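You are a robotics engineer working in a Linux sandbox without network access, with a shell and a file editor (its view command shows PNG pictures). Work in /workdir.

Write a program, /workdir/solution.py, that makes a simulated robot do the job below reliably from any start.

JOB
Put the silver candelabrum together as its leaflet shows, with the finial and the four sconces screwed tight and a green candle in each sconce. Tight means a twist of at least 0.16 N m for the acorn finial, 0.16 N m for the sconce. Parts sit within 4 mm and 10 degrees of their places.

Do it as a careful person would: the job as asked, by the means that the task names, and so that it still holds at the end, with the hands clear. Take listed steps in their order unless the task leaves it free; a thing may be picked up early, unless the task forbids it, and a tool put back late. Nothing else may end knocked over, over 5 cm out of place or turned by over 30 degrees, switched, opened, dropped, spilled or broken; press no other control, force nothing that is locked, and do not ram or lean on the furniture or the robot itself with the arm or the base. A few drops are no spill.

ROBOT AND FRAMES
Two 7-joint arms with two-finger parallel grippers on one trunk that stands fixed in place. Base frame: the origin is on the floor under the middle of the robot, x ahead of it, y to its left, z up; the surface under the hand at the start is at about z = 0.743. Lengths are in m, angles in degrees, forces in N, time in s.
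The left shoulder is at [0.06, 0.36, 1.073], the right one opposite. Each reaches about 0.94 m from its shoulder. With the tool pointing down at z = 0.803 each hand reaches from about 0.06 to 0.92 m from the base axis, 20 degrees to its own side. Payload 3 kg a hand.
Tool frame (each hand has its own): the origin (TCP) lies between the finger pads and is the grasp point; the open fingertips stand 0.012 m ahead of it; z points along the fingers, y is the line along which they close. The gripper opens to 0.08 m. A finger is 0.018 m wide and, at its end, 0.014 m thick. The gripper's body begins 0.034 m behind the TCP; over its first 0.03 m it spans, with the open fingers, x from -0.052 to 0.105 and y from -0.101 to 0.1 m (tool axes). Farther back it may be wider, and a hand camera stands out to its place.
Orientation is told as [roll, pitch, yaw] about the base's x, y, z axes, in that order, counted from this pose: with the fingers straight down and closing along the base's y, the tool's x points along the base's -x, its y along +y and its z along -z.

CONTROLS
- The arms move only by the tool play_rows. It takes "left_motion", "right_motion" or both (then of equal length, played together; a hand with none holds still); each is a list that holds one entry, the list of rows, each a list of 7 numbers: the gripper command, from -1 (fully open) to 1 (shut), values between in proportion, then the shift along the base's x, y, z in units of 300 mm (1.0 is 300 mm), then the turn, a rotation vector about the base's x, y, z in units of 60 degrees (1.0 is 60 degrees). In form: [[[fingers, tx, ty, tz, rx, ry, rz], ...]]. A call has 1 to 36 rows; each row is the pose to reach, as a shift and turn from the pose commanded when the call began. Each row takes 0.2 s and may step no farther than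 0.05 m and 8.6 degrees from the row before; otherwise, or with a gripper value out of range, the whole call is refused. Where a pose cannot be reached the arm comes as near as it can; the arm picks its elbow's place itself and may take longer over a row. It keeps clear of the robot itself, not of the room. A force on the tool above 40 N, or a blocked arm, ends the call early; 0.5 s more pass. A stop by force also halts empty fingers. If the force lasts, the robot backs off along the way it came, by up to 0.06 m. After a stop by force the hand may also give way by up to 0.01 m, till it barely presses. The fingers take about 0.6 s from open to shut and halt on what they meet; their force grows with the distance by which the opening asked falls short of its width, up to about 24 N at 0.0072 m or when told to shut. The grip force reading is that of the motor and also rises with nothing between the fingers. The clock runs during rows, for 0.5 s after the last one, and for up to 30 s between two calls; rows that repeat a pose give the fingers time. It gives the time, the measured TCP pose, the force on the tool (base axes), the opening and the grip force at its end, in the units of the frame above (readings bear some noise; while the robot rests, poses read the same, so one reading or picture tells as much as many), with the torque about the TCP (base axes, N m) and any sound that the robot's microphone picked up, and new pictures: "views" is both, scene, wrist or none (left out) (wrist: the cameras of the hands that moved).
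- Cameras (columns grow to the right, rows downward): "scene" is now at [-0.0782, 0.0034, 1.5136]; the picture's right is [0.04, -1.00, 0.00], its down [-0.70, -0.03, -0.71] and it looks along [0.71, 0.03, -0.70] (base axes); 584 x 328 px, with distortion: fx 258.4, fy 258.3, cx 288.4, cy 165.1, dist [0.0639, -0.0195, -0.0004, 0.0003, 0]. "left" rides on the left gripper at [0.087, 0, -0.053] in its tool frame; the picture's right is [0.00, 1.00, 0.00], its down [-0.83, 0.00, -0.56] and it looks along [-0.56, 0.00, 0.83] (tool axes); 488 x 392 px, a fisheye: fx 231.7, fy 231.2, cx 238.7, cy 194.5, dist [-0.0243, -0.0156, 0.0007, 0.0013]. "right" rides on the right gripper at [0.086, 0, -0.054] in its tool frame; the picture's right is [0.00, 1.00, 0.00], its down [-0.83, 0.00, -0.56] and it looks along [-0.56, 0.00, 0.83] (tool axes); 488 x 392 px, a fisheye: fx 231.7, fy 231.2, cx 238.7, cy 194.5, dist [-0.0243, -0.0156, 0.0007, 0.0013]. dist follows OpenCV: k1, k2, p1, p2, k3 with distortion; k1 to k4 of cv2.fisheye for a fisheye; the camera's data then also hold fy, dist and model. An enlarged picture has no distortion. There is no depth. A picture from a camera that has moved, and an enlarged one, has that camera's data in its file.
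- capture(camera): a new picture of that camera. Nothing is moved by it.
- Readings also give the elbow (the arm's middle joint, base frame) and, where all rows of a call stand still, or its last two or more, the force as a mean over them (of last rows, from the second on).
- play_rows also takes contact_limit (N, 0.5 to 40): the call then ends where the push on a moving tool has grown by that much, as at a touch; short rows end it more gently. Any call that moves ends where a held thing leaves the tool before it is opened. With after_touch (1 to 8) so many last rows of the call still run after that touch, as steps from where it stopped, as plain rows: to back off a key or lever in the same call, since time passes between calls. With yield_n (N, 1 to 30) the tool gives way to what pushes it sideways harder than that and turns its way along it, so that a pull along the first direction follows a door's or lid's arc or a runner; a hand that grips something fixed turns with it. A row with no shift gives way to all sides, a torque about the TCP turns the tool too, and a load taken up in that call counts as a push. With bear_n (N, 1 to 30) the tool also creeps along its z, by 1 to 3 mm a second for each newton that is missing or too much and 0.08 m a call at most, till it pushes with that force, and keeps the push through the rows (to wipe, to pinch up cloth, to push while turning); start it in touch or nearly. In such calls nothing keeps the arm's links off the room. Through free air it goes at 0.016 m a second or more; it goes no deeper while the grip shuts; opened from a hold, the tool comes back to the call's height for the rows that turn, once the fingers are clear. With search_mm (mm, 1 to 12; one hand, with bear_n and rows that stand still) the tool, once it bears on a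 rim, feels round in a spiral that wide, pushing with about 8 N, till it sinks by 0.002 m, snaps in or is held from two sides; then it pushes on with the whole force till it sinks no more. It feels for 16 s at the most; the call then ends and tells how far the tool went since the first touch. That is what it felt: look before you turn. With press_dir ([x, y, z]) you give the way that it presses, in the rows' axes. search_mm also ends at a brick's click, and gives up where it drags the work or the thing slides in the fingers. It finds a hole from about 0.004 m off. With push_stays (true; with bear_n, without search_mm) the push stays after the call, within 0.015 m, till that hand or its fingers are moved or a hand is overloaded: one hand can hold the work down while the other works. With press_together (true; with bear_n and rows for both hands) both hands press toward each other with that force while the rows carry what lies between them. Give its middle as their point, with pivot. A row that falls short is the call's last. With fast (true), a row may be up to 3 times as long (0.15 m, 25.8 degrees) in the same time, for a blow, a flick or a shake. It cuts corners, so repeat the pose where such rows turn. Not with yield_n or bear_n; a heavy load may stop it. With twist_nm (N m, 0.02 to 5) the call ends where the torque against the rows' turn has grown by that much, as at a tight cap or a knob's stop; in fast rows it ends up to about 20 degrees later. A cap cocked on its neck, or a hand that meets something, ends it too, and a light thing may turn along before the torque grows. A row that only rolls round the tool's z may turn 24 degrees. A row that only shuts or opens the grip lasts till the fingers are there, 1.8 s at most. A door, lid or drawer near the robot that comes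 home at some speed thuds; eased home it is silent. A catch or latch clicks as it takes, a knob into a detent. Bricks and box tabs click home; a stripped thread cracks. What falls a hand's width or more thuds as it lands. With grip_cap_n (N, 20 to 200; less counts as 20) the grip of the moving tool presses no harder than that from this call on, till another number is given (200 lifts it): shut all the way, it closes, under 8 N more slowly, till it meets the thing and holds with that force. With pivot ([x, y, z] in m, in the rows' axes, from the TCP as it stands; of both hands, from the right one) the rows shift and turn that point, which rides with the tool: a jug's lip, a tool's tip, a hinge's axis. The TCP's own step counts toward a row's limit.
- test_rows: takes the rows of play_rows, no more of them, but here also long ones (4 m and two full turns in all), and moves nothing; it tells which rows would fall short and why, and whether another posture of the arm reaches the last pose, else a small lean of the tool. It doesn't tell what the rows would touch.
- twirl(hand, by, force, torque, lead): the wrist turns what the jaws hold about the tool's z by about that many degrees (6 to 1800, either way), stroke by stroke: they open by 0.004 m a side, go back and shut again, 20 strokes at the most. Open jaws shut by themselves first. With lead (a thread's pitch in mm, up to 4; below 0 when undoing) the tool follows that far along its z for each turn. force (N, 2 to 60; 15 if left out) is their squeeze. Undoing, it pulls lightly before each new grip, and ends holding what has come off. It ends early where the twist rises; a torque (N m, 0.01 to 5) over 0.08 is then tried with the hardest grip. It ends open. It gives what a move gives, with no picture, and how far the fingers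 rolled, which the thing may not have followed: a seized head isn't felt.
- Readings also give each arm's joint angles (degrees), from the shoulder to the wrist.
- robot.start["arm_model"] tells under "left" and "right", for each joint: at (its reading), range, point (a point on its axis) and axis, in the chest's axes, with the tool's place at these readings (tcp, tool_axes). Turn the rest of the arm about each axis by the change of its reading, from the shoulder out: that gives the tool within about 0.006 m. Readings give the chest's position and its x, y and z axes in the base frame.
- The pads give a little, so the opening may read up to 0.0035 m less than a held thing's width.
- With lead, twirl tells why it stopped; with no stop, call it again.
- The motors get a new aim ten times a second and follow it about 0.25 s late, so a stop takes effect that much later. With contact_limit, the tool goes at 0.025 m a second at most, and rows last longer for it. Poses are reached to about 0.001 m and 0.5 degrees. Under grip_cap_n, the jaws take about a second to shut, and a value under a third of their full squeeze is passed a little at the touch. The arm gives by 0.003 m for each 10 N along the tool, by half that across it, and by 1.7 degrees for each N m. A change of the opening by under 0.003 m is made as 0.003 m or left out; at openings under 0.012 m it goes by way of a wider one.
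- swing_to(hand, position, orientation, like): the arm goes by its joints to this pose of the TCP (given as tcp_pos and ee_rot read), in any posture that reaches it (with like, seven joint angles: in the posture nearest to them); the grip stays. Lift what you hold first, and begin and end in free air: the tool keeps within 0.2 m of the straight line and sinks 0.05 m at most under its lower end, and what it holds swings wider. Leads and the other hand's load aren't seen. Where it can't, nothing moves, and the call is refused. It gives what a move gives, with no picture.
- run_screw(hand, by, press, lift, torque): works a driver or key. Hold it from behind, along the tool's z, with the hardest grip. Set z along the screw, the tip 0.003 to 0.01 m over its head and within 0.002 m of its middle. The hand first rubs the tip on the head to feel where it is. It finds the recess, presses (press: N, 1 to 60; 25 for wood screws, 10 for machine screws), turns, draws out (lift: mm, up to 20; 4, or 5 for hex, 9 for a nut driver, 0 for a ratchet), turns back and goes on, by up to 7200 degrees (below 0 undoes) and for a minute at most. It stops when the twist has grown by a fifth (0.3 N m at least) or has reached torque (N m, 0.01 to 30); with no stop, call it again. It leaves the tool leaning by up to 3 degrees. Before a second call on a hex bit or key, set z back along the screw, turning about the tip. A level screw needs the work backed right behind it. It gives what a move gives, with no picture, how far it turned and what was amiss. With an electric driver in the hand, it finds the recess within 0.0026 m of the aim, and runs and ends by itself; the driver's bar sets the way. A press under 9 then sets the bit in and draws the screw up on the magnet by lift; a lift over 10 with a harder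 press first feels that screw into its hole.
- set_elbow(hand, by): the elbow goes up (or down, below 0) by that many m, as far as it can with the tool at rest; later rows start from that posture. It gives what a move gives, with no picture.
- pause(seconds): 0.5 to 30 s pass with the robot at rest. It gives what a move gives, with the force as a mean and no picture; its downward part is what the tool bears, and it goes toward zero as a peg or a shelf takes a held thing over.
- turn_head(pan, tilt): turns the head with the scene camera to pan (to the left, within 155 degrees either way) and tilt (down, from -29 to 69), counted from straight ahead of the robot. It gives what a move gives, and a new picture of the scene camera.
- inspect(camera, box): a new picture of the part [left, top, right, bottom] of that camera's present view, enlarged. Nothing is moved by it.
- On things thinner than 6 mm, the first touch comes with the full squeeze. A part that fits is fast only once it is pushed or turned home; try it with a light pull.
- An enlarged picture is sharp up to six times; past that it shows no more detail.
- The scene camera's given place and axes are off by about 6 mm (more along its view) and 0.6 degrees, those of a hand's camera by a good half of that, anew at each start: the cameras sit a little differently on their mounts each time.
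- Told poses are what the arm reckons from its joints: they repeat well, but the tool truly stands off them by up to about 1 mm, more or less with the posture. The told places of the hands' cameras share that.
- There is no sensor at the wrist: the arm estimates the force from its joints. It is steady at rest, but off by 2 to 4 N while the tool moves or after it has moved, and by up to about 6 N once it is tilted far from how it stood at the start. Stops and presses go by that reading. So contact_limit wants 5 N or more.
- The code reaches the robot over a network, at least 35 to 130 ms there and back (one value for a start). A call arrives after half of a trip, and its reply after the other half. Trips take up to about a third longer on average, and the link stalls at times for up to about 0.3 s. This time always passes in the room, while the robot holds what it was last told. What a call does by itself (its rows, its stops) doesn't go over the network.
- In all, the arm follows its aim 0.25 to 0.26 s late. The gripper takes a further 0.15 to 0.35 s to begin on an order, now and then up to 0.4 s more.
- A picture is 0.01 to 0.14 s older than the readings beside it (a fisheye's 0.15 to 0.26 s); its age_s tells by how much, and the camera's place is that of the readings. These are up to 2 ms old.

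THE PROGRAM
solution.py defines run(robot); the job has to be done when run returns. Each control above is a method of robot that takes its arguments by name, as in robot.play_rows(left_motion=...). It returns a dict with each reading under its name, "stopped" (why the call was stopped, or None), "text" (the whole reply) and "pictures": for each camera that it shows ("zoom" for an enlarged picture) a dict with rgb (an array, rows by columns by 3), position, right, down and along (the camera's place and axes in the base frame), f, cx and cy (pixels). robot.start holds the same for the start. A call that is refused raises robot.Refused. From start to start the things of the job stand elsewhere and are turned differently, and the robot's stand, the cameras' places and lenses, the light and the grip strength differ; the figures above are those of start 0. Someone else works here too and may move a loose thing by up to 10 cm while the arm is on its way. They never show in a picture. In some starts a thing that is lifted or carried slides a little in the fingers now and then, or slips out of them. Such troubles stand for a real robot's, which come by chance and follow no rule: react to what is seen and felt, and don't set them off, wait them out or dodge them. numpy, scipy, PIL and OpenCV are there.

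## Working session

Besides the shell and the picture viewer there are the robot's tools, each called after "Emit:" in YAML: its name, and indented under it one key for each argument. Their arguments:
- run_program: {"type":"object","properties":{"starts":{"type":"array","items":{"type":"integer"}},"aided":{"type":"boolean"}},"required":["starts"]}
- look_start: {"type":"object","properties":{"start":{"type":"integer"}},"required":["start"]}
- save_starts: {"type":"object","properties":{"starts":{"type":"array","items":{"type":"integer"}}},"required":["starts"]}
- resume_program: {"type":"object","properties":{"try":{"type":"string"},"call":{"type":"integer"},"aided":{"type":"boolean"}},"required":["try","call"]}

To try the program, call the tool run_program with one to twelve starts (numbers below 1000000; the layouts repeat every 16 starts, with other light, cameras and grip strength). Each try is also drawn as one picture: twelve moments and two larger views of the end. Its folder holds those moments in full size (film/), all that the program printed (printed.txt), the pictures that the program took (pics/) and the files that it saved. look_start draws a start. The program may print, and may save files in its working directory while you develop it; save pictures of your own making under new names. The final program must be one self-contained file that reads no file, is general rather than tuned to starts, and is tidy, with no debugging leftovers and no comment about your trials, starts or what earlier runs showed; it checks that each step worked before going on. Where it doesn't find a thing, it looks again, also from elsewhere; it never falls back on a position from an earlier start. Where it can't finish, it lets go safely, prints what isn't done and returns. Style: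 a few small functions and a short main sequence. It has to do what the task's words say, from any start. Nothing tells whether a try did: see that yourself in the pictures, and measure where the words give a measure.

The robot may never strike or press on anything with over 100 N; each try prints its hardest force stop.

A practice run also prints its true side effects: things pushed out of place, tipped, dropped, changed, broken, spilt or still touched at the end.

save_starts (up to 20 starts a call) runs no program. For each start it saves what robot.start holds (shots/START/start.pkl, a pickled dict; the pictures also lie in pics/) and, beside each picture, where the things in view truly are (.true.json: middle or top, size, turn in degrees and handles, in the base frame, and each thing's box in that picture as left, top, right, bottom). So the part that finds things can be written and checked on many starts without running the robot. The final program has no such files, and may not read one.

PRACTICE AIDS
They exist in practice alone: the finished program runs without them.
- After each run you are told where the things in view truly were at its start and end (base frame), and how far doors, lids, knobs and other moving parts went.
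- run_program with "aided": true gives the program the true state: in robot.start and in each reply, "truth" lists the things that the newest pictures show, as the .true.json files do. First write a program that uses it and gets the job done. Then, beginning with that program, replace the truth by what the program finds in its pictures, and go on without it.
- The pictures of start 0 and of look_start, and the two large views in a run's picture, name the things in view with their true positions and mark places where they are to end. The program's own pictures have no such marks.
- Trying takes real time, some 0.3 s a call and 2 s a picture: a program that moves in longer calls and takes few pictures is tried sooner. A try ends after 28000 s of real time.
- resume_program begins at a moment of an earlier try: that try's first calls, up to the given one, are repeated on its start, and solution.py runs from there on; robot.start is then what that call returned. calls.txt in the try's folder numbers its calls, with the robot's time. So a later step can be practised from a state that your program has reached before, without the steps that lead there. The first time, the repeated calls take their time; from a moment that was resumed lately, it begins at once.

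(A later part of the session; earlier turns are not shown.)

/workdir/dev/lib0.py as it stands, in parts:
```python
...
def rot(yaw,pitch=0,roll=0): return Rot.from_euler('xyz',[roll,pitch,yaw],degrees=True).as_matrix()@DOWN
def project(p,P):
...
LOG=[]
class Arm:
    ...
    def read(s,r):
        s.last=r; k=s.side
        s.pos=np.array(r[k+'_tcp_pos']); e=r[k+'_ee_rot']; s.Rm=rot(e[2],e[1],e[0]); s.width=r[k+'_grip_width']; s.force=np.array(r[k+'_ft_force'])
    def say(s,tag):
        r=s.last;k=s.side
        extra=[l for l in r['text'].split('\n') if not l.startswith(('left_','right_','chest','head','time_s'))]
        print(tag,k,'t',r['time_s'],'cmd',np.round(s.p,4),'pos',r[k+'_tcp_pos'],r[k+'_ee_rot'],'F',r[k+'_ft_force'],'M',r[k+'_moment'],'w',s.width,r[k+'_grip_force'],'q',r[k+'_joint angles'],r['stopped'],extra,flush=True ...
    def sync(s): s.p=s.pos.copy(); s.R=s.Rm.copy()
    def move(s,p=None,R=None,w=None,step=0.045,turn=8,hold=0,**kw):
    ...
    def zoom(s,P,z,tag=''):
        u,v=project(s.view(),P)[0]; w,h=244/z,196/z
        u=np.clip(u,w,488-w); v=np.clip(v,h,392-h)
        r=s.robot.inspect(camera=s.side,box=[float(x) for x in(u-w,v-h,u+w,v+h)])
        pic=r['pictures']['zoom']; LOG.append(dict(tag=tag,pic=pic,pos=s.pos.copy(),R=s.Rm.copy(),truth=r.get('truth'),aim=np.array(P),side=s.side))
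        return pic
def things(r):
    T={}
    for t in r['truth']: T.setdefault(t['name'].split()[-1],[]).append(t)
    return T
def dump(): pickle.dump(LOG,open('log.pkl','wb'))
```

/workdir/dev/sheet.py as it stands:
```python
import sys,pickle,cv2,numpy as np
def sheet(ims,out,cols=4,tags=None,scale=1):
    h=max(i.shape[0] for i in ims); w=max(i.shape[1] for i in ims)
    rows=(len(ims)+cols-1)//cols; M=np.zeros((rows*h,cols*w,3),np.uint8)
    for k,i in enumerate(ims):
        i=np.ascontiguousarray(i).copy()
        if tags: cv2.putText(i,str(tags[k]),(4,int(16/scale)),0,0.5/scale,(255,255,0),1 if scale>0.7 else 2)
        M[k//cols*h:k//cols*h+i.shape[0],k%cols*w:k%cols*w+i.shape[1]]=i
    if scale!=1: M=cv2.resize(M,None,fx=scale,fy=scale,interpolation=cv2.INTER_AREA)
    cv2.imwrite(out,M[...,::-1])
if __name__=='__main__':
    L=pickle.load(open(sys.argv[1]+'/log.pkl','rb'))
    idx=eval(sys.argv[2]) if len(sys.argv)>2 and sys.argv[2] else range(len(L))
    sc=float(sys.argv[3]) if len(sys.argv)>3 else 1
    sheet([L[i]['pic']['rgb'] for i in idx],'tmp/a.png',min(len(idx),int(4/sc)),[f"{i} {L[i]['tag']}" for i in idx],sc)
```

View /workdir/tmp/a.png

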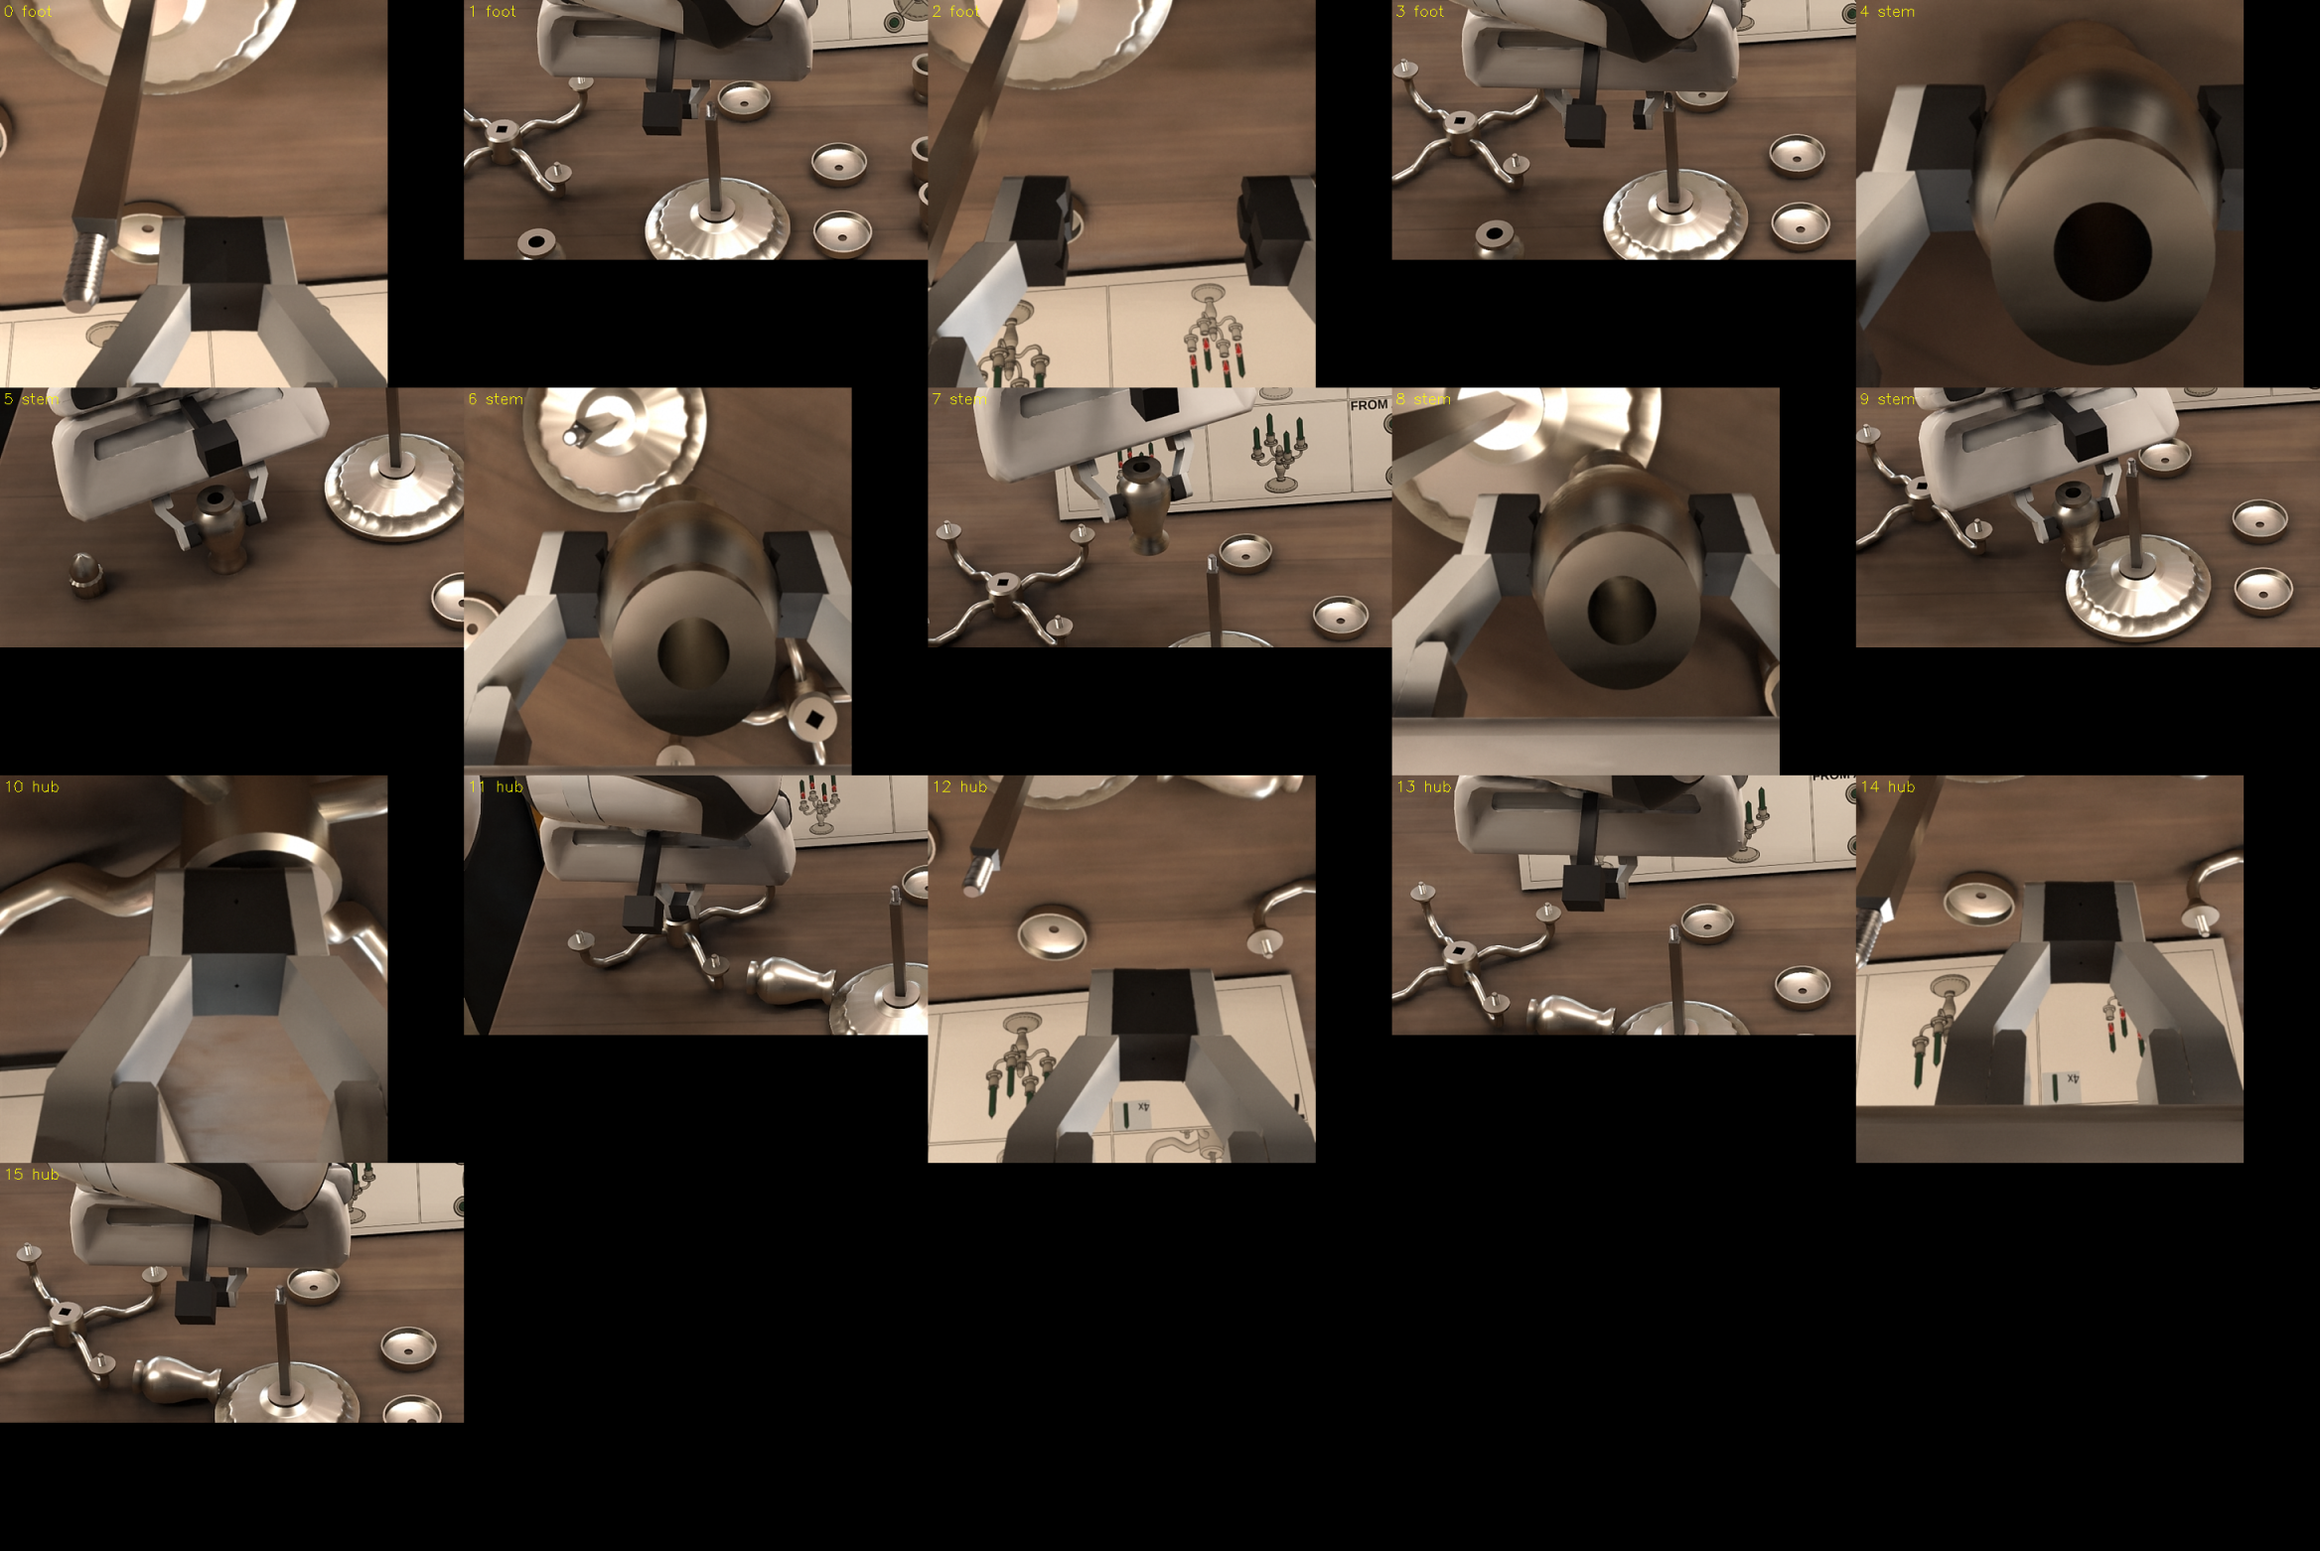

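```bash
cd /workdir; sed -i "s/'q',r\[k+'_joint angles'\],//; s/('left_','right_',/('left_','right_','left j','right j','stopped in','stops so',/" dev/lib0.py
cat > dev/lib1.py <<'EOF'
class Dev:
    def __init__(s,robot):
        s.robot=robot; s.L=Arm(robot,'left'); s.R=Arm(robot,'right')
        r=robot.capture(camera='scene'); s.scene=r['pictures']['scene']; s.T=things(r)
    def snap(s,A,tag,p,z=4,names=(),scene=True):
        A.zoom(p,z,tag)
        for t in LOG[-1]['truth'] or []:
            if t['name'].split()[-1] in names and np.hypot(*(t['centre']-p)[:2])<0.13: print('   TRUE',t['name'],t['centre'],t['yaw'],t['tilt'],t['foot_top_z'])
        if scene:
            u,v=project(s.scene,p)[0]
            r=s.robot.inspect(camera='scene',box=[u-45,v-25,u+45,v+25]); LOG.append(dict(tag=tag,pic=r['pictures']['zoom']))
    def where(s,A,name,p):
        T=things(s.robot.capture(camera=A.side))[name]
        t=min(T,key=lambda t:np.hypot(*(np.array(t['centre'][:2])-p[:2]))); print('   where',name,t['centre'],t['yaw'],t['tilt'])
        q=np.array(t['centre'][:2])+[0,-0.0006]
        return (q if np.hypot(*(q-p[:2]))>0.0012 else np.array(p[:2])),t['yaw']
    def take(s,A,name,xy,z,top,R,w):
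        while True:
            A.move([*xy,max(A.p[2],top+0.03)],R,w=w); A.move([*xy,top+0.02],hold=2)
            q,yaw=s.where(A,name,xy)
            if np.allclose(q,xy): break
            xy=q
        A.move([*xy,z],contact_limit=8,hold=2); A.say('at '+name); s.where(A,name,xy)
        A.move(w=0); A.say('grip')
        return xy,yaw
EOF
cat > dev/e3.py <<'EOF'
def run(robot):
  try:
    D=Dev(robot); z0=0.7413; L=D.L; Rr=D.R
    def P(xy,h): return np.array([xy[0],xy[1],z0+h])
    def snap(*a,**k): D.snap(L,*a,**k)
    Rr.move([0.45,-0.45,1.05])
    foot=[.7013,.1174]; stem=[.6022,.2197]; hub=[.7744,.2852]; fin=[.572,.321]
    foot,_=D.take(L,'foot',foot,z0+.118,z0+.141,rot(0),0.05)
    L.move(L.p+[0,0,.01],step=.005,hold=4); L.say('lifted'); snap('foot',P(foot,.1),3,['foot'])
    foot=[.69,.14]
    L.move([*foot,L.p[2]],step=.02,hold=4); L.say('moved'); L.move(L.p-[0,0,.01],step=.005,hold=4); L.say('down')
    L.move(w=0.04); L.say('open'); snap('foot',P(foot,.1),3,['foot']); L.move(P(foot,.25))
    stem,_=D.take(L,'stem',stem,z0+.046,z0+.07,rot(30,35),0.07)
    L.move(P(stem,.046+.16),hold=2); L.say('lift'); foot,fy=D.where(L,'foot',foot); L.move(P(foot,.046+.16));L.move(P(foot,.046+.146),hold=2); snap('stem',L.pos-[0,0,.02],3,['stem','foot'])
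    L.move(P(foot,.046+.028),contact_limit=6,hold=2); L.say('inserted'); snap('stem',L.pos,3,['stem','foot'])
    L.move(w=0.06); L.move(L.p+[0,0,.15]); 
    hub,hy=D.take(L,'branch',hub,z0+.028,z0+.04,rot(-0.7),0.05); snap('hub',L.pos,4,['branch'])
    L.move(P(hub,.028+.16),hold=2); L.say('lift'); foot,fy=D.where(L,'foot',foot); L.move(P(foot,.028+.16),rot(-0.7+fy-hy)); L.move(P(foot,.028+.146),hold=2); snap('hub',L.pos-[0,0,.02],3,['branch','foot'])
    L.move(P(foot,.028+.098),contact_limit=6,hold=2); L.say('inserted'); snap('hub',L.pos,3,['branch','stem','foot'])
    L.move(w=0.045); L.move(L.p+[0,0,.1]);
    fin,_=D.take(L,'finial',fin,z0+.0135,z0+.04,rot(0),0.05);snap('finial',L.pos,5,['finial'])
    L.move(P(fin,.2),hold=2); foot,fy=D.where(L,'foot',foot); L.move(P(foot,.2)); L.move(P(foot,.0135+.146),hold=2);L.say('over'); snap('finial',L.pos,5,['finial','foot','branch'])
    L.move(P(foot,.0135+.13),contact_limit=5,step=0.001,hold=2); L.say('touch'); snap('finial',L.pos,5,['finial','foot','branch'])
    for i in range(3):
        t=time.time()
        L.read(robot.twirl(hand='left',by=1800,force=15,torque=0.22,lead=1)); L.sync(); L.say('twirl'); print(time.time()-t); snap('finial',L.pos,5,['finial','foot','branch'])
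        if L.last['stopped']: break
  finally: dump()
EOF
cat dev/lib0.py dev/lib1.py dev/e3.py > solution.py
```

```text
(no output)
```

Emit:
run_program:
  starts: [1]
  aided: true

```text
start 1: the program ran to its end; ended at 70 s after 74 calls; force stops 1, the hardest at 40 N; side effects: cdl foot is still touched; picture: runs/006_start1/film.png
truly, at the start (base frame, m): candelabrum foot middle [0.702, 0.118, 0.811], turned -90.0 degrees; baluster stem middle [0.602, 0.221, 0.776], turned -75.0 degrees; four-armed branch middle [0.775, 0.286, 0.763], turned -91.0 degrees; drip pan middle [0.564, 0.035, 0.746], turned -100.0 degrees; green candle middle [0.655, -0.178, 0.796], turned -84.0 degrees; drip pan middle [0.68, -0.009, 0.746], turned -95.0 degrees; green candle middle [0.715, -0.172, 0.796], turned -84.0 degrees; drip pan middle [0.765, -0.005, 0.746], turned -76.0 degrees; green candle middle [0.775, -0.166, 0.796], turned -84.0 degrees; drip pan middle [0.849, 0.082, 0.746], turned -122.0 degrees; green candle middle [0.834, -0.16, 0.796], turned -84.0 degrees; acorn finial middle [0.572, 0.322, 0.76], turned -93.0 degrees; sconce middle [0.6, -0.106, 0.76], turned -77.0 degrees; sconce middle [0.697, -0.086, 0.76], turned -96.0 degrees; sconce middle [0.752, -0.081, 0.76], turned -48.0 degrees; sconce middle [0.867, -0.085, 0.76], turned -76.0 degrees
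truly, at the end (base frame, m): candelabrum foot middle [0.691, 0.141, 0.811], turned -90.0 degrees; baluster stem middle [0.598, 0.229, 0.776], turned -76.0 degrees; four-armed branch middle [0.691, 0.141, 0.793], turned -91.0 degrees; drip pan middle [0.564, 0.035, 0.746], turned -100.0 degrees; green candle middle [0.655, -0.178, 0.796], turned -84.0 degrees; drip pan middle [0.68, -0.009, 0.746], turned -95.0 degrees; green candle middle [0.715, -0.172, 0.796], turned -84.0 degrees; drip pan middle [0.765, -0.005, 0.746], turned -76.0 degrees; green candle middle [0.775, -0.166, 0.796], turned -84.0 degrees; drip pan middle [0.849, 0.082, 0.746], turned -122.0 degrees; green candle middle [0.834, -0.16, 0.796], turned -84.0 degrees; acorn finial middle [0.574, 0.321, 0.76], turned -108.0 degrees; sconce middle [0.6, -0.106, 0.76], turned -77.0 degrees; sconce middle [0.697, -0.086, 0.76], turned -96.0 degrees; sconce middle [0.752, -0.081, 0.76], turned -48.0 degrees; sconce middle [0.867, -0.085, 0.76], turned -76.0 degrees
] pos [0.7744, 0.2847, 0.9293] [0.0, 0.1, -0.8] F [0.2, 1.3, -2.5] M [-0.12, 0.01, -0.14] w 0.0288 34.8 None []
   where foot [0.691, 0.141, 0.811] -90.0 0
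   TRUE candelabrum foot [0.691, 0.141, 0.811] -90.0 0 [0.741, 0.882]
   TRUE four-armed branch [0.691, 0.141, 0.909] -89.0 0 [0.884, 0.934]
inserted left t 51.8 cmd [0.69   0.14   0.8673] pos [0.6901, 0.14, 0.8667] [0.0, 0.2, 0.3] F [-1.0, 1.8, -2.3] M [-0.17, -0.11, 0.08] w 0.0288 35.0 None []
   TRUE candelabrum foot [0.691, 0.141, 0.811] -90.0 0 [0.741, 0.882]
   TRUE baluster stem [0.598, 0.229, 0.776] -76.0 0 [0.741, 0.811]
   TRUE four-armed branch [0.691, 0.141, 0.861] -89.0 0 [0.836, 0.886]
   where finial [0.572, 0.322, 0.76] -93.0 0
at finial left t 59.3 cmd [0.5723 0.3209 0.7763] pos [0.5723, 0.3209, 0.7763] [-0.2, 0.0, -0.2] F [-0.4, 0.7, 3.4] M [-0.26, 0.08, -0.31] w 0.0498 0.1 stopped in row 2 (left hand): the force on the tool passed its limit at 40 N (the readings are from after the stop); the commanded pose is now the measured one []
   where finial [0.572, 0.322, 0.76] -93.0 0
grip left t 60.7 cmd [0.5723 0.3209 0.7763] pos [0.5742, 0.321, 0.7839] [-0.2, -0.5, -0.2] F [-0.6, 0.3, 15.8] M [-0.06, 0.06, -0.28] w 0.013 35.3 None []
   TRUE acorn finial [0.573, 0.321, 0.76] -108.0 0 [0.741, 0.779]
   where foot [0.691, 0.141, 0.811] -90.0 0
over left t 64.9 cmd [0.69   0.14   0.9008] pos [0.69, 0.1397, 0.9011] [-0.2, -0.1, -0.2] F [-1.2, -0.8, -0.1] M [0.09, -0.01, -0.12] w 0.0 25.8 None []
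   TRUE candelabrum foot [0.691, 0.141, 0.811] -90.0 0 [0.741, 0.882]
   TRUE four-armed branch [0.691, 0.141, 0.793] -91.0 0 [0.768, 0.818]
touch left t 67.7 cmd [0.6896 0.1398 0.8943] pos [0.6896, 0.1398, 0.8943] [-0.2, 0.0, -0.2] F [-0.9, 0.0, 0.6] M [0.03, 0.04, -0.02] w 0.0 25.9 stopped in row 11 (left hand): the force on the tool changed by as much as was asked; the commanded pose now lies on the row's line, as far along as the tool got []
   TRUE candelabrum foot [0.691, 0.141, 0.811] -90.0 0 [0.741, 0.882]
   TRUE four-armed branch [0.691, 0.141, 0.793] -91.0 0 [0.768, 0.818]
twirl left t 70.1 cmd [0.6897 0.1398 0.8943] pos [0.6897, 0.1398, 0.8943] [-0.2, 0.0, -0.2] F [-0.8, 0.0, 0.4] M [0.03, 0.04, -0.03] w 0.0 25.9 the jaws are shut, and hold nothing ['fingers rolled: 0.0', 'strokes: 0', 'stopped: the jaws are shut, and hold nothing']
1.8167569637298584
   TRUE candelabrum foot [0.691, 0.141, 0.811] -90.0 0 [0.741, 0.882]
   TRUE four-armed branch [0.691, 0.141, 0.793] -91.0 0 [0.768, 0.818]
```

```bash
cd /workdir; head -23 runs/006_start1/printed.txt; python3 dev/sheet.py runs/006_start1 "[0,1,4,5,8,9,12,13,14,15]" 0.8
```

```text
   where foot [0.702, 0.118, 0.811] -90.0 0
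at foot left t 9.5 cmd [0.7013 0.1174 0.8593] pos [0.7016, 0.1171, 0.86] [0.0, 0.0, -0.1] F [-0.1, 0.2, 0.6] M [-0.02, 0.05, -0.12] w 0.05 0.0 None []
   where foot [0.702, 0.118, 0.811] -90.0 0
grip left t 10.9 cmd [0.7013 0.1174 0.8593] pos [0.7015, 0.1176, 0.8597] [0.0, 0.0, -0.1] F [-0.3, 0.4, 0.3] M [-0.05, -0.08, -0.07] w 0.008 34.7 None []
lifted left t 12.8 cmd [0.7013 0.1174 0.8693] pos [0.7018, 0.1177, 0.8691] [0.0, 0.0, -0.1] F [-0.5, 0.6, -10.3] M [-0.06, 0.03, -0.2] w 0.008 35.5 None []
   TRUE candelabrum foot [0.702, 0.118, 0.821] -90.0 0 [0.75, 0.891]
moved left t 14.7 cmd [0.69   0.14   0.8693] pos [0.6903, 0.1399, 0.8695] [0.0, 0.0, -0.1] F [0.7, -0.4, -10.1] M [0.18, 0.13, -0.2] w 0.008 34.6 None []
down left t 16.7 cmd [0.69   0.14   0.8593] pos [0.6909, 0.1403, 0.8596] [0.0, 0.0, -0.1] F [0.2, -0.6, -10.4] M [0.12, 0.12, -0.04] w 0.008 35.2 None []
open left t 17.8 cmd [0.69   0.14   0.8593] pos [0.6905, 0.1401, 0.8595] [0.0, 0.0, -0.1] F [-0.4, -0.5, 0.7] M [0.14, 0.04, -0.09] w 0.04 0.0 None []
   TRUE candelabrum foot [0.691, 0.141, 0.811] -90.0 0 [0.741, 0.882]
   where stem [0.602, 0.221, 0.776] -75.0 0
at stem left t 25.5 cmd [0.6022 0.2197 0.7873] pos [0.6021, 0.2196, 0.7875] [0.0, 35.0, 30.0] F [-2.1, 1.1, 2.2] M [0.04, -0.11, 0.02] w 0.07 0.1 None []
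   where stem [0.602, 0.221, 0.776] -75.0 0
grip left t 27.4 cmd [0.6022 0.2197 0.7873] pos [0.6021, 0.2197, 0.7875] [0.0, 35.1, 29.9] F [-2.0, 1.1, 2.3] M [0.03, -0.13, 0.02] w 0.0374 35.1 None []
lift left t 28.8 cmd [0.6017 0.2202 0.9207] pos [0.6017, 0.2202, 0.9207] [0.1, 35.0, 30.0] F [-1.8, -0.7, 1.5] M [0.23, -0.12, -0.21] w 0.0 25.1 stopped in row 4 (left hand): the held thing left the tool; the commanded pose is now the measured one []
   where foot [0.691, 0.141, 0.811] -90.0 0
   TRUE candelabrum foot [0.691, 0.141, 0.811] -90.0 0 [0.741, 0.882]
   TRUE baluster stem [0.598, 0.229, 0.776] -76.0 0 [0.741, 0.811]
inserted left t 33.6 cmd [0.6901 0.14   0.8972] pos [0.6901, 0.14, 0.8972] [0.1, 35.0, 30.0] F [-0.2, 0.8, 2.3] M [0.17, -0.08, -0.06] w 0.0 25.4 stopped in row 2 (left hand): the force on the tool changed by as much as was asked; the commanded pose now lies on the row's line, as far along as the tool got []
   TRUE candelabrum foot [0.691, 0.141, 0.811] -90.0 0 [0.741, 0.882]
   TRUE baluster stem [0.598, 0.229, 0.776] -76.0 0 [0.741, 0.811]
   where branch [0.775, 0.286, 0.763] -91.0 0
at branch left t 42.6 cmd [0.7744 0.2852 0.7693] pos [0.7745, 0.285, 0.7688] [-0.1, 0.1, -0.8] F [-0.4, -0.1, -0.5] M [0.13, -0.05, -0.06] w 0.0502 0.0 None []
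```

View /workdir/tmp/a.png

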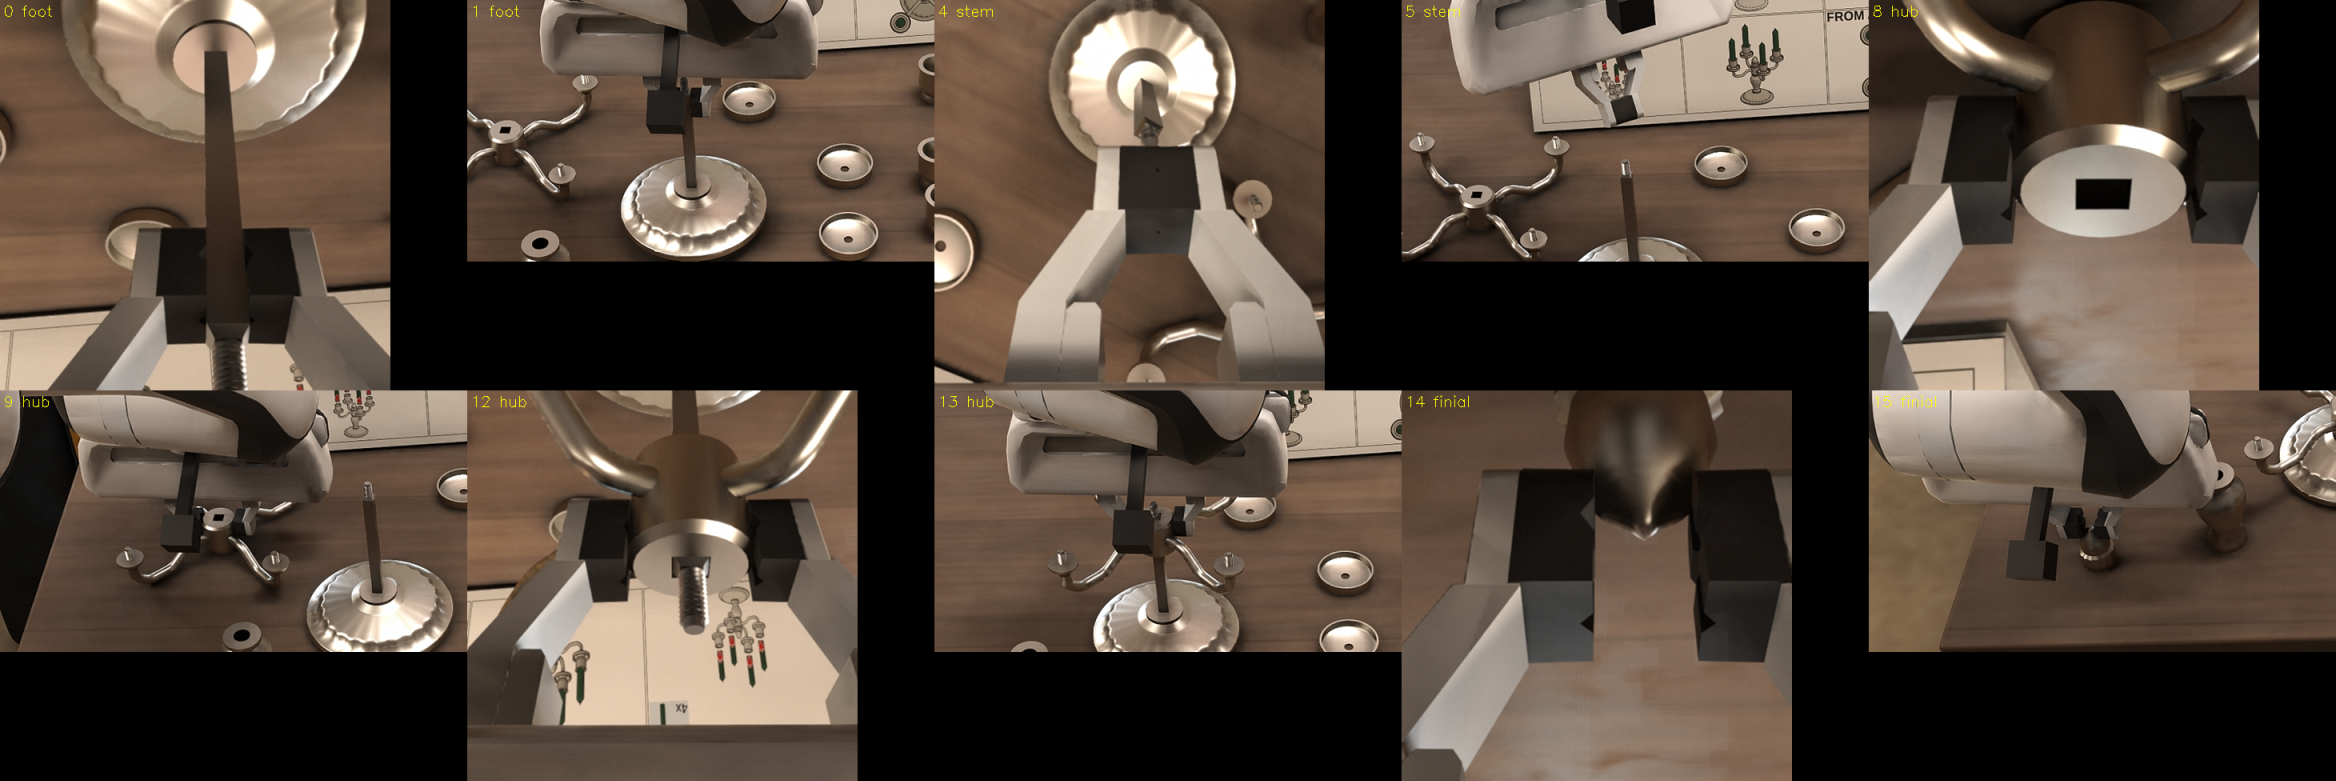

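```bash
cd /workdir; python3 - <<'EOF'
s=open('dev/lib1.py').read()
s=s[:s.index('    def take')]+'''    def take(s,A,name,xy,z,top,R,w,lift):
        while True:
            A.move([*xy,max(A.p[2],top+0.03)],R,w=w); A.move([*xy,top+0.02],hold=2)
            q,yaw=s.where(A,name,xy)
            if not np.allclose(q,xy): xy=q; continue
            r=A.move([*xy,z],contact_limit=8,step=0.005,hold=2); A.say('at '+name); q,yaw=s.where(A,name,xy)
            if not np.allclose(q,xy): A.move([*xy,top+0.03]); xy=q; continue
            assert not r['stopped']
            A.move(w=0); A.say('grip')
            A.move(A.p+[0,0,lift],step=0.02,hold=2); A.say('lift')
            if A.width>0.004: return xy,yaw
'''
open('dev/lib1.py','w').write(s)
EOF
cat > dev/e3.py <<'EOF'
def run(robot):
  try:
    D=Dev(robot); z0=0.7413; L=D.L; Rr=D.R
    def P(xy,h): return np.array([xy[0],xy[1],z0+h])
    def snap(*a,**k): D.snap(L,*a,**k)
    Rr.move([0.45,-0.45,1.05])
    foot=[.7013,.1174]; stem=[.6022,.2197]; hub=[.7744,.2852]; fin=[.572,.321]
    foot,_=D.take(L,'foot',foot,z0+.118,z0+.141,rot(0),0.05,.01)
    foot=[.69,.14]
    L.move([*foot,L.p[2]],step=.02,hold=4); L.move(L.p-[0,0,.013],step=.005,hold=4); L.say('down')
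    L.move(w=0.04); L.move(P(foot,.25))
    stem,_=D.take(L,'stem',stem,z0+.046,z0+.07,rot(30,35),0.07,.16)
    foot,fy=D.where(L,'foot',foot); L.move(P(foot,.046+.16));L.move(P(foot,.046+.146),hold=2)
    L.move(P(foot,.046+.028),contact_limit=6,step=.005,hold=2); L.say('inserted'); snap('stem',L.pos,3,['stem','foot'])
    L.move(w=0.06); L.move(L.p+[0,0,.15]); 
    hub,hy=D.take(L,'branch',hub,z0+.028,z0+.04,rot(-0.7),0.05,.16)
    foot,fy=D.where(L,'foot',foot); L.move(P(foot,.028+.16),rot(-0.7+fy-hy)); L.move(P(foot,.028+.146),hold=2)
    L.move(P(foot,.028+.097),contact_limit=6,step=.005,hold=2); L.say('inserted'); snap('hub',L.pos,3,['branch','stem','foot'])
    L.move(w=0.045); L.move(L.p+[0,0,.1]);
    fin,_=D.take(L,'finial',fin,z0+.0135,z0+.04,rot(0),0.05,.18);snap('finial',L.pos,5,['finial'])
    foot,fy=D.where(L,'foot',foot); L.move(P(foot,.2)); L.move(P(foot,.0135+.146),hold=2);L.say('over'); snap('finial',L.pos,5,['finial','foot','branch'])
    L.move(P(foot,.0135+.13),contact_limit=5,step=0.001,hold=2); L.say('touch'); snap('finial',L.pos,5,['finial','foot','branch'])
    for i in range(3):
        t=time.time()
        L.read(robot.twirl(hand='left',by=1800,force=15,torque=0.22,lead=1)); L.sync(); L.say('twirl'); print(time.time()-t); snap('finial',L.pos,5,['finial','foot','branch'])
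        if L.last['stopped']: break
  finally: dump()
EOF
cat dev/lib0.py dev/lib1.py dev/e3.py > solution.py
```

```text
(no output)
```

Emit:
run_program:
  starts: [1]
  aided: true

```text
start 1: the program ran to its end; ended at 233 s after 70 calls; force stops 0; side effects: none; picture: runs/007_start1/film.png
truly, at the start (base frame, m): candelabrum foot middle [0.702, 0.118, 0.811], turned -90.0 degrees; baluster stem middle [0.602, 0.221, 0.776], turned -75.0 degrees; four-armed branch middle [0.775, 0.286, 0.763], turned -91.0 degrees; drip pan middle [0.564, 0.035, 0.746], turned -100.0 degrees; green candle middle [0.655, -0.178, 0.796], turned -84.0 degrees; drip pan middle [0.68, -0.009, 0.746], turned -95.0 degrees; green candle middle [0.715, -0.172, 0.796], turned -84.0 degrees; drip pan middle [0.765, -0.005, 0.746], turned -76.0 degrees; green candle middle [0.775, -0.166, 0.796], turned -84.0 degrees; drip pan middle [0.849, 0.082, 0.746], turned -122.0 degrees; green candle middle [0.834, -0.16, 0.796], turned -84.0 degrees; acorn finial middle [0.572, 0.322, 0.76], turned -93.0 degrees; sconce middle [0.6, -0.106, 0.76], turned -77.0 degrees; sconce middle [0.697, -0.086, 0.76], turned -96.0 degrees; sconce middle [0.752, -0.081, 0.76], turned -48.0 degrees; sconce middle [0.867, -0.085, 0.76], turned -76.0 degrees
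truly, at the end (base frame, m): candelabrum foot middle [0.69, 0.141, 0.811], turned -90.0 degrees; baluster stem middle [0.691, 0.141, 0.806], turned -76.0 degrees; four-armed branch middle [0.69, 0.141, 0.863], turned -90.0 degrees; drip pan middle [0.564, 0.035, 0.746], turned -100.0 degrees; green candle middle [0.655, -0.178, 0.796], turned -84.0 degrees; drip pan middle [0.68, -0.009, 0.746], turned -95.0 degrees; green candle middle [0.715, -0.172, 0.796], turned -84.0 degrees; drip pan middle [0.765, -0.005, 0.746], turned -76.0 degrees; green candle middle [0.775, -0.166, 0.796], turned -84.0 degrees; drip pan middle [0.849, 0.082, 0.746], turned -122.0 degrees; green candle middle [0.834, -0.16, 0.796], turned -84.0 degrees; acorn finial middle [0.69, 0.141, 0.89], turned -104.0 degrees; sconce middle [0.6, -0.106, 0.76], turned -77.0 degrees; sconce middle [0.697, -0.086, 0.76], turned -96.0 degrees; sconce middle [0.752, -0.081, 0.76], turned -48.0 degrees; sconce middle [0.867, -0.085, 0.76], turned -76.0 degrees
3 35.0 None []
lift left t 68.1 cmd [0.572  0.321  0.9348] pos [0.5719, 0.3208, 0.9351] [0.1, 0.1, 0.0] F [0.6, -0.7, -0.6] M [0.05, -0.01, -0.18] w 0.0253 34.9 None []
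   TRUE acorn finial [0.572, 0.321, 0.94] -93.0 0 [0.921, 0.959]
   where foot [0.691, 0.141, 0.811] -90.0 0
over left t 70.9 cmd [0.69   0.14   0.9008] pos [0.69, 0.14, 0.9015] [0.1, 0.1, 0.0] F [0.1, 0.1, 0.0] M [0.11, 0.02, -0.1] w 0.0253 35.0 None []
   TRUE candelabrum foot [0.691, 0.141, 0.811] -90.0 0 [0.741, 0.882]
   TRUE four-armed branch [0.691, 0.141, 0.863] -90.0 0 [0.838, 0.888]
   TRUE acorn finial [0.691, 0.141, 0.906] -93.0 0 [0.887, 0.925]
touch left t 73.8 cmd [0.6901 0.1403 0.8913] pos [0.6901, 0.1403, 0.8913] [0.1, 0.1, 0.0] F [0.0, 0.5, 1.3] M [0.03, 0.01, 0.0] w 0.0253 34.8 stopped in row 11 (left hand): the force on the tool changed by as much as was asked; the commanded pose now lies on the row's line, as far along as the tool got []
   TRUE candelabrum foot [0.691, 0.141, 0.811] -90.0 0 [0.741, 0.882]
   TRUE four-armed branch [0.69, 0.141, 0.863] -90.0 0 [0.838, 0.888]
   TRUE acorn finial [0.691, 0.141, 0.896] -93.0 0 [0.877, 0.915]
twirl left t 140.0 cmd [0.69   0.1406 0.8888] pos [0.69, 0.1406, 0.8888] [0.0, 0.2, 119.9] F [-0.5, 0.1, 1.6] M [0.04, 0.01, -0.07] w 0.0395 0.0 None ['fingers rolled: 1140.0', 'strokes: 7']
68.57108759880066
   TRUE candelabrum foot [0.69, 0.141, 0.811] -90.0 0 [0.741, 0.882]
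   TRUE four-armed branch [0.69, 0.141, 0.863] -90.0 0 [0.838, 0.888]
   TRUE acorn finial [0.69, 0.141, 0.893] -154.0 0 [0.874, 0.912]
twirl left t 204.1 cmd [0.6903 0.1406 0.8877] pos [0.6903, 0.1406, 0.8877] [0.2, -0.4, 129.2] F [-0.6, -0.5, 1.1] M [0.05, -0.1, -0.14] w 0.0404 0.0 None ['fingers rolled: 890.0', 'strokes: 6']
74.41128277778625
   TRUE candelabrum foot [0.69, 0.141, 0.811] -90.0 0 [0.741, 0.882]
   TRUE four-armed branch [0.69, 0.141, 0.863] -90.0 0 [0.838, 0.888]
   TRUE acorn finial [0.69, 0.141, 0.89] 36.0 0 [0.871, 0.909]
twirl left t 232.6 cmd [0.6901 0.1405 0.8877] pos [0.6901, 0.1405, 0.8877] [0.0, -0.4, -176.5] F [-0.4, 0.3, 0.3] M [0.02, -0.01, -0.05] w 0.0395 0.0 the twist at the wrist rose to the torque asked for ['fingers rolled: 156.0', 'strokes: 3', 'stopped: the twist at the wrist rose to the torque asked for']
34.80395150184631
   TRUE candelabrum foot [0.69, 0.141, 0.811] -90.0 0 [0.741, 0.882]
   TRUE four-armed branch [0.69, 0.141, 0.863] -90.0 0 [0.838, 0.888]
   TRUE acorn finial [0.69, 0.141, 0.89] -104.0 0 [0.871, 0.909]
```

```bash
cd /workdir; grep inserted runs/007_start1/printed.txt; tail -4 runs/007_start1/calls.txt; cat > dev/e4.py <<'EOF'
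def run(robot):
  try:
    robot.start.update(robot.pause(seconds=0.5))
    D=Dev(robot); z0=0.7413; L=D.L; Rr=D.R
    def P(xy,h): return np.array([xy[0],xy[1],z0+h])
    def turn(A,a,**k): return A.move(R=Rot.from_euler('z',-a,degrees=True).as_matrix()@A.R,**k)
    def tq(A,tag): print(tag,A.last[A.side+'_ee_rot'][2],A.last[A.side+'_moment'],A.force,A.last['stopped'],[l for l in A.last['text'].split('\n') if 'heard' in l])
    L.g=0; print(L.last['text'])
    for a in [0,0,0,-60,0,0,-60,20,0,0,2,2,2,-2,-2,2,2,20,20,20]:
        turn(L,a,turn=20); tq(L,f'free {a}')
    L.move(w=0); tq(L,'grip'); D.where(L,'finial',L.p);D.where(L,'foot',L.p)
    for i in range(12):
        turn(L,0.5 if i<8 else 2); tq(L,'step')
        if i%4==3: D.where(L,'finial',L.p);D.where(L,'foot',L.p)
    L.move(w=0.045); tq(L,'open'); L.move(L.p+[0,0,.08]); foot,fy=D.where(L,'foot',L.p); L.move([0.5,0.4,1.05])
    a=np.radians(fy-45); stud=foot+0.085*np.array([np.cos(a),np.sin(a)]); print(stud)
    def snap(*a,**k): D.snap(Rr,*a,**k)
    pan,_=D.take(Rr,'pan',[.68,-.0097],z0+.0135,z0+.04,rot(90),0.07,.18); snap('pan',Rr.pos,3,['pan'])
    Rr.move(P(stud,.2),rot(45)); Rr.move(P(stud,.0135+.151),hold=2); Rr.say('over');snap('pan',Rr.pos,3,['pan','foot'])
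    Rr.move(P(stud,.0135+.133),contact_limit=5,step=.002,hold=2); Rr.say('on');snap('pan',Rr.pos,3,['pan','foot'])
    Rr.move(w=0.065); Rr.move(P(stud,.22)); snap('pan',P(stud,.14),4,['pan','foot'])
    sc,_=D.take(Rr,'sconce',[.6001,-.1067],z0+.028,z0+.04,rot(-20),0.055,.19); snap('sconce',Rr.pos,4,['sconce'])
    Rr.move(P(stud,.22),rot(45)); Rr.move(P(stud,.028+.151),hold=2); Rr.say('over');snap('sconce',Rr.pos,3,['sconce','foot'])
    Rr.move(P(stud,.028+.136),contact_limit=5,step=.001,hold=2); Rr.say('on');snap('sconce',Rr.pos,3,['sconce','pan','foot'])
  finally: dump()
EOF
cat dev/lib0.py dev/lib1.py dev/e4.py > solution.py
```

```text
inserted left t 36.6 cmd [0.6903 0.1401 0.8178] pos [0.6903, 0.1401, 0.8178] [0.1, 35.0, 29.9] F [-0.4, 0.1, 2.2] M [0.15, -0.06, -0.18] w 0.0373 35.1 stopped in row 26 (left hand): the force on the tool changed by as much as was asked; the commanded pose now lies on the row's line, as far along as the tool got []
inserted left t 54.9 cmd [0.6901 0.1404 0.8692] pos [0.6901, 0.1404, 0.8692] [0.1, 0.2, 0.0] F [-0.3, 0.7, -1.8] M [-0.05, -0.05, 0.03] w 0.0288 35.2 stopped in row 11 (left hand): the force on the tool changed by as much as was asked; the commanded pose now lies on the row's line, as far along as the tool got []
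67 204.3 s inspect
68 232.6 s twirl
69 232.7 s inspect
70 232.8 s inspect
```

Emit:
resume_program:
  try: "007_start1"
  call: 70
  aided: true

```text
start 1: the program ran to its end; ended at 307 s after 84 calls; force stops 0; side effects: cdl sconce0 is still touched; picture: runs/008_start1/film.png
truly, at the start (base frame, m): candelabrum foot middle [0.702, 0.118, 0.811], turned -90.0 degrees; baluster stem middle [0.602, 0.221, 0.776], turned -75.0 degrees; four-armed branch middle [0.775, 0.286, 0.763], turned -91.0 degrees; drip pan middle [0.564, 0.035, 0.746], turned -100.0 degrees; green candle middle [0.655, -0.178, 0.796], turned -84.0 degrees; drip pan middle [0.68, -0.009, 0.746], turned -95.0 degrees; green candle middle [0.715, -0.172, 0.796], turned -84.0 degrees; drip pan middle [0.765, -0.005, 0.746], turned -76.0 degrees; green candle middle [0.775, -0.166, 0.796], turned -84.0 degrees; drip pan middle [0.849, 0.082, 0.746], turned -122.0 degrees; green candle middle [0.834, -0.16, 0.796], turned -84.0 degrees; acorn finial middle [0.572, 0.322, 0.76], turned -93.0 degrees; sconce middle [0.6, -0.106, 0.76], turned -77.0 degrees; sconce middle [0.697, -0.086, 0.76], turned -96.0 degrees; sconce middle [0.752, -0.081, 0.76], turned -48.0 degrees; sconce middle [0.867, -0.085, 0.76], turned -76.0 degrees
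truly, at the end (base frame, m): candelabrum foot middle [0.69, 0.14, 0.811], turned -91.0 degrees; baluster stem middle [0.69, 0.14, 0.806], turned -76.0 degrees; four-armed branch middle [0.69, 0.14, 0.863], turned -90.0 degrees; drip pan middle [0.564, 0.035, 0.746], turned -100.0 degrees; green candle middle [0.655, -0.178, 0.796], turned -84.0 degrees; drip pan middle [0.629, 0.081, 0.882], turned -140.0 degrees; green candle middle [0.715, -0.172, 0.796], turned -84.0 degrees; drip pan middle [0.765, -0.005, 0.746], turned -76.0 degrees; green candle middle [0.775, -0.166, 0.796], turned -84.0 degrees; drip pan middle [0.849, 0.082, 0.746], turned -122.0 degrees; green candle middle [0.834, -0.16, 0.796], turned -84.0 degrees; acorn finial middle [0.69, 0.14, 0.89], turned -115.0 degrees; sconce middle [0.629, 0.081, 0.901], turned -12.0 degrees; sconce middle [0.697, -0.086, 0.76], turned -96.0 degrees; sconce middle [0.752, -0.081, 0.76], turned -48.0 degrees; sconce middle [0.867, -0.085, 0.76], turned -76.0 degrees
0.931]
   TRUE drip pan [0.765, -0.005, 0.746] -76.0 0 [0.741, 0.751]
over right t 283.0 cmd [0.6297 0.0804 0.9058] pos [0.6294, 0.08, 0.9057] [-0.1, -0.1, 45.0] F [0.8, 0.7, 1.5] M [0.01, 0.11, 0.1] w 0.0469 35.7 None []
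   TRUE candelabrum foot [0.69, 0.141, 0.811] -90.0 0 [0.741, 0.882]
   TRUE drip pan [0.564, 0.035, 0.746] -100.0 0 [0.741, 0.751]
   TRUE drip pan [0.629, 0.081, 0.897] -140.0 0 [0.892, 0.902]
on right t 286.1 cmd [0.6297 0.0804 0.8878] pos [0.6295, 0.0804, 0.8909] [-0.2, -0.1, 44.9] F [-0.3, -0.3, 5.2] M [-0.14, 0.12, 0.17] w 0.0469 34.9 None []
   TRUE candelabrum foot [0.69, 0.141, 0.811] -90.0 0 [0.741, 0.882]
   TRUE drip pan [0.564, 0.035, 0.746] -100.0 0 [0.741, 0.751]
   TRUE drip pan [0.629, 0.081, 0.882] -140.0 0 [0.877, 0.887]
   TRUE candelabrum foot [0.69, 0.141, 0.811] -90.0 0 [0.741, 0.882]
   TRUE drip pan [0.564, 0.035, 0.746] -100.0 0 [0.741, 0.751]
   TRUE drip pan [0.629, 0.081, 0.882] -140.0 0 [0.877, 0.887]
   where sconce [0.6, -0.106, 0.76] -77.0 0
at sconce right t 295.3 cmd [ 0.6001 -0.1067  0.7693] pos [0.6005, -0.1065, 0.7692] [-0.1, -0.1, -20.1] F [0.3, 0.4, 0.8] M [0.09, 0.12, 0.08] w 0.055 0.1 None []
   where sconce [0.6, -0.106, 0.76] -77.0 0
grip right t 297.0 cmd [ 0.6001 -0.1067  0.7693] pos [0.6005, -0.1065, 0.7693] [-0.1, -0.2, -20.1] F [0.3, 0.2, 0.9] M [0.1, 0.11, 0.07] w 0.0302 35.2 None []
lift right t 300.0 cmd [ 0.6001 -0.1067  0.9593] pos [0.6001, -0.107, 0.9594] [-0.1, -0.2, -20.1] F [0.0, 2.5, -1.2] M [-0.14, -0.05, 0.07] w 0.0302 35.0 None []
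   TRUE sconce [0.6, -0.106, 0.95] -77.0 0 [0.931, 0.969]
   TRUE sconce [0.697, -0.086, 0.76] -96.0 0 [0.741, 0.779]
over right t 303.7 cmd [0.6297 0.0804 0.9203] pos [0.6297, 0.0797, 0.92] [-0.1, -0.2, 44.8] F [-0.4, 1.1, -1.4] M [0.0, -0.1, 0.03] w 0.0302 35.3 None []
   TRUE candelabrum foot [0.69, 0.141, 0.811] -90.0 0 [0.741, 0.882]
   TRUE sconce [0.629, 0.08, 0.911] -12.0 0 [0.892, 0.93]
on right t 306.7 cmd [0.6298 0.0803 0.9103] pos [0.6298, 0.0803, 0.9103] [0.0, -0.1, 44.9] F [-0.7, -0.1, 0.5] M [0.18, -0.07, 0.19] w 0.0302 35.0 stopped in row 11 (right hand): the force on the tool changed by as much as was asked; the commanded pose now lies on the row's line, as far along as the tool got []
   TRUE candelabrum foot [0.69, 0.14, 0.811] -91.0 0 [0.741, 0.882]
   TRUE drip pan [0.564, 0.035, 0.746] -100.0 0 [0.741, 0.751]
   TRUE drip pan [0.629, 0.081, 0.882] -140.0 0 [0.877, 0.887]
   TRUE sconce [0.629, 0.081, 0.901] -12.0 0 [0.882, 0.92]
```

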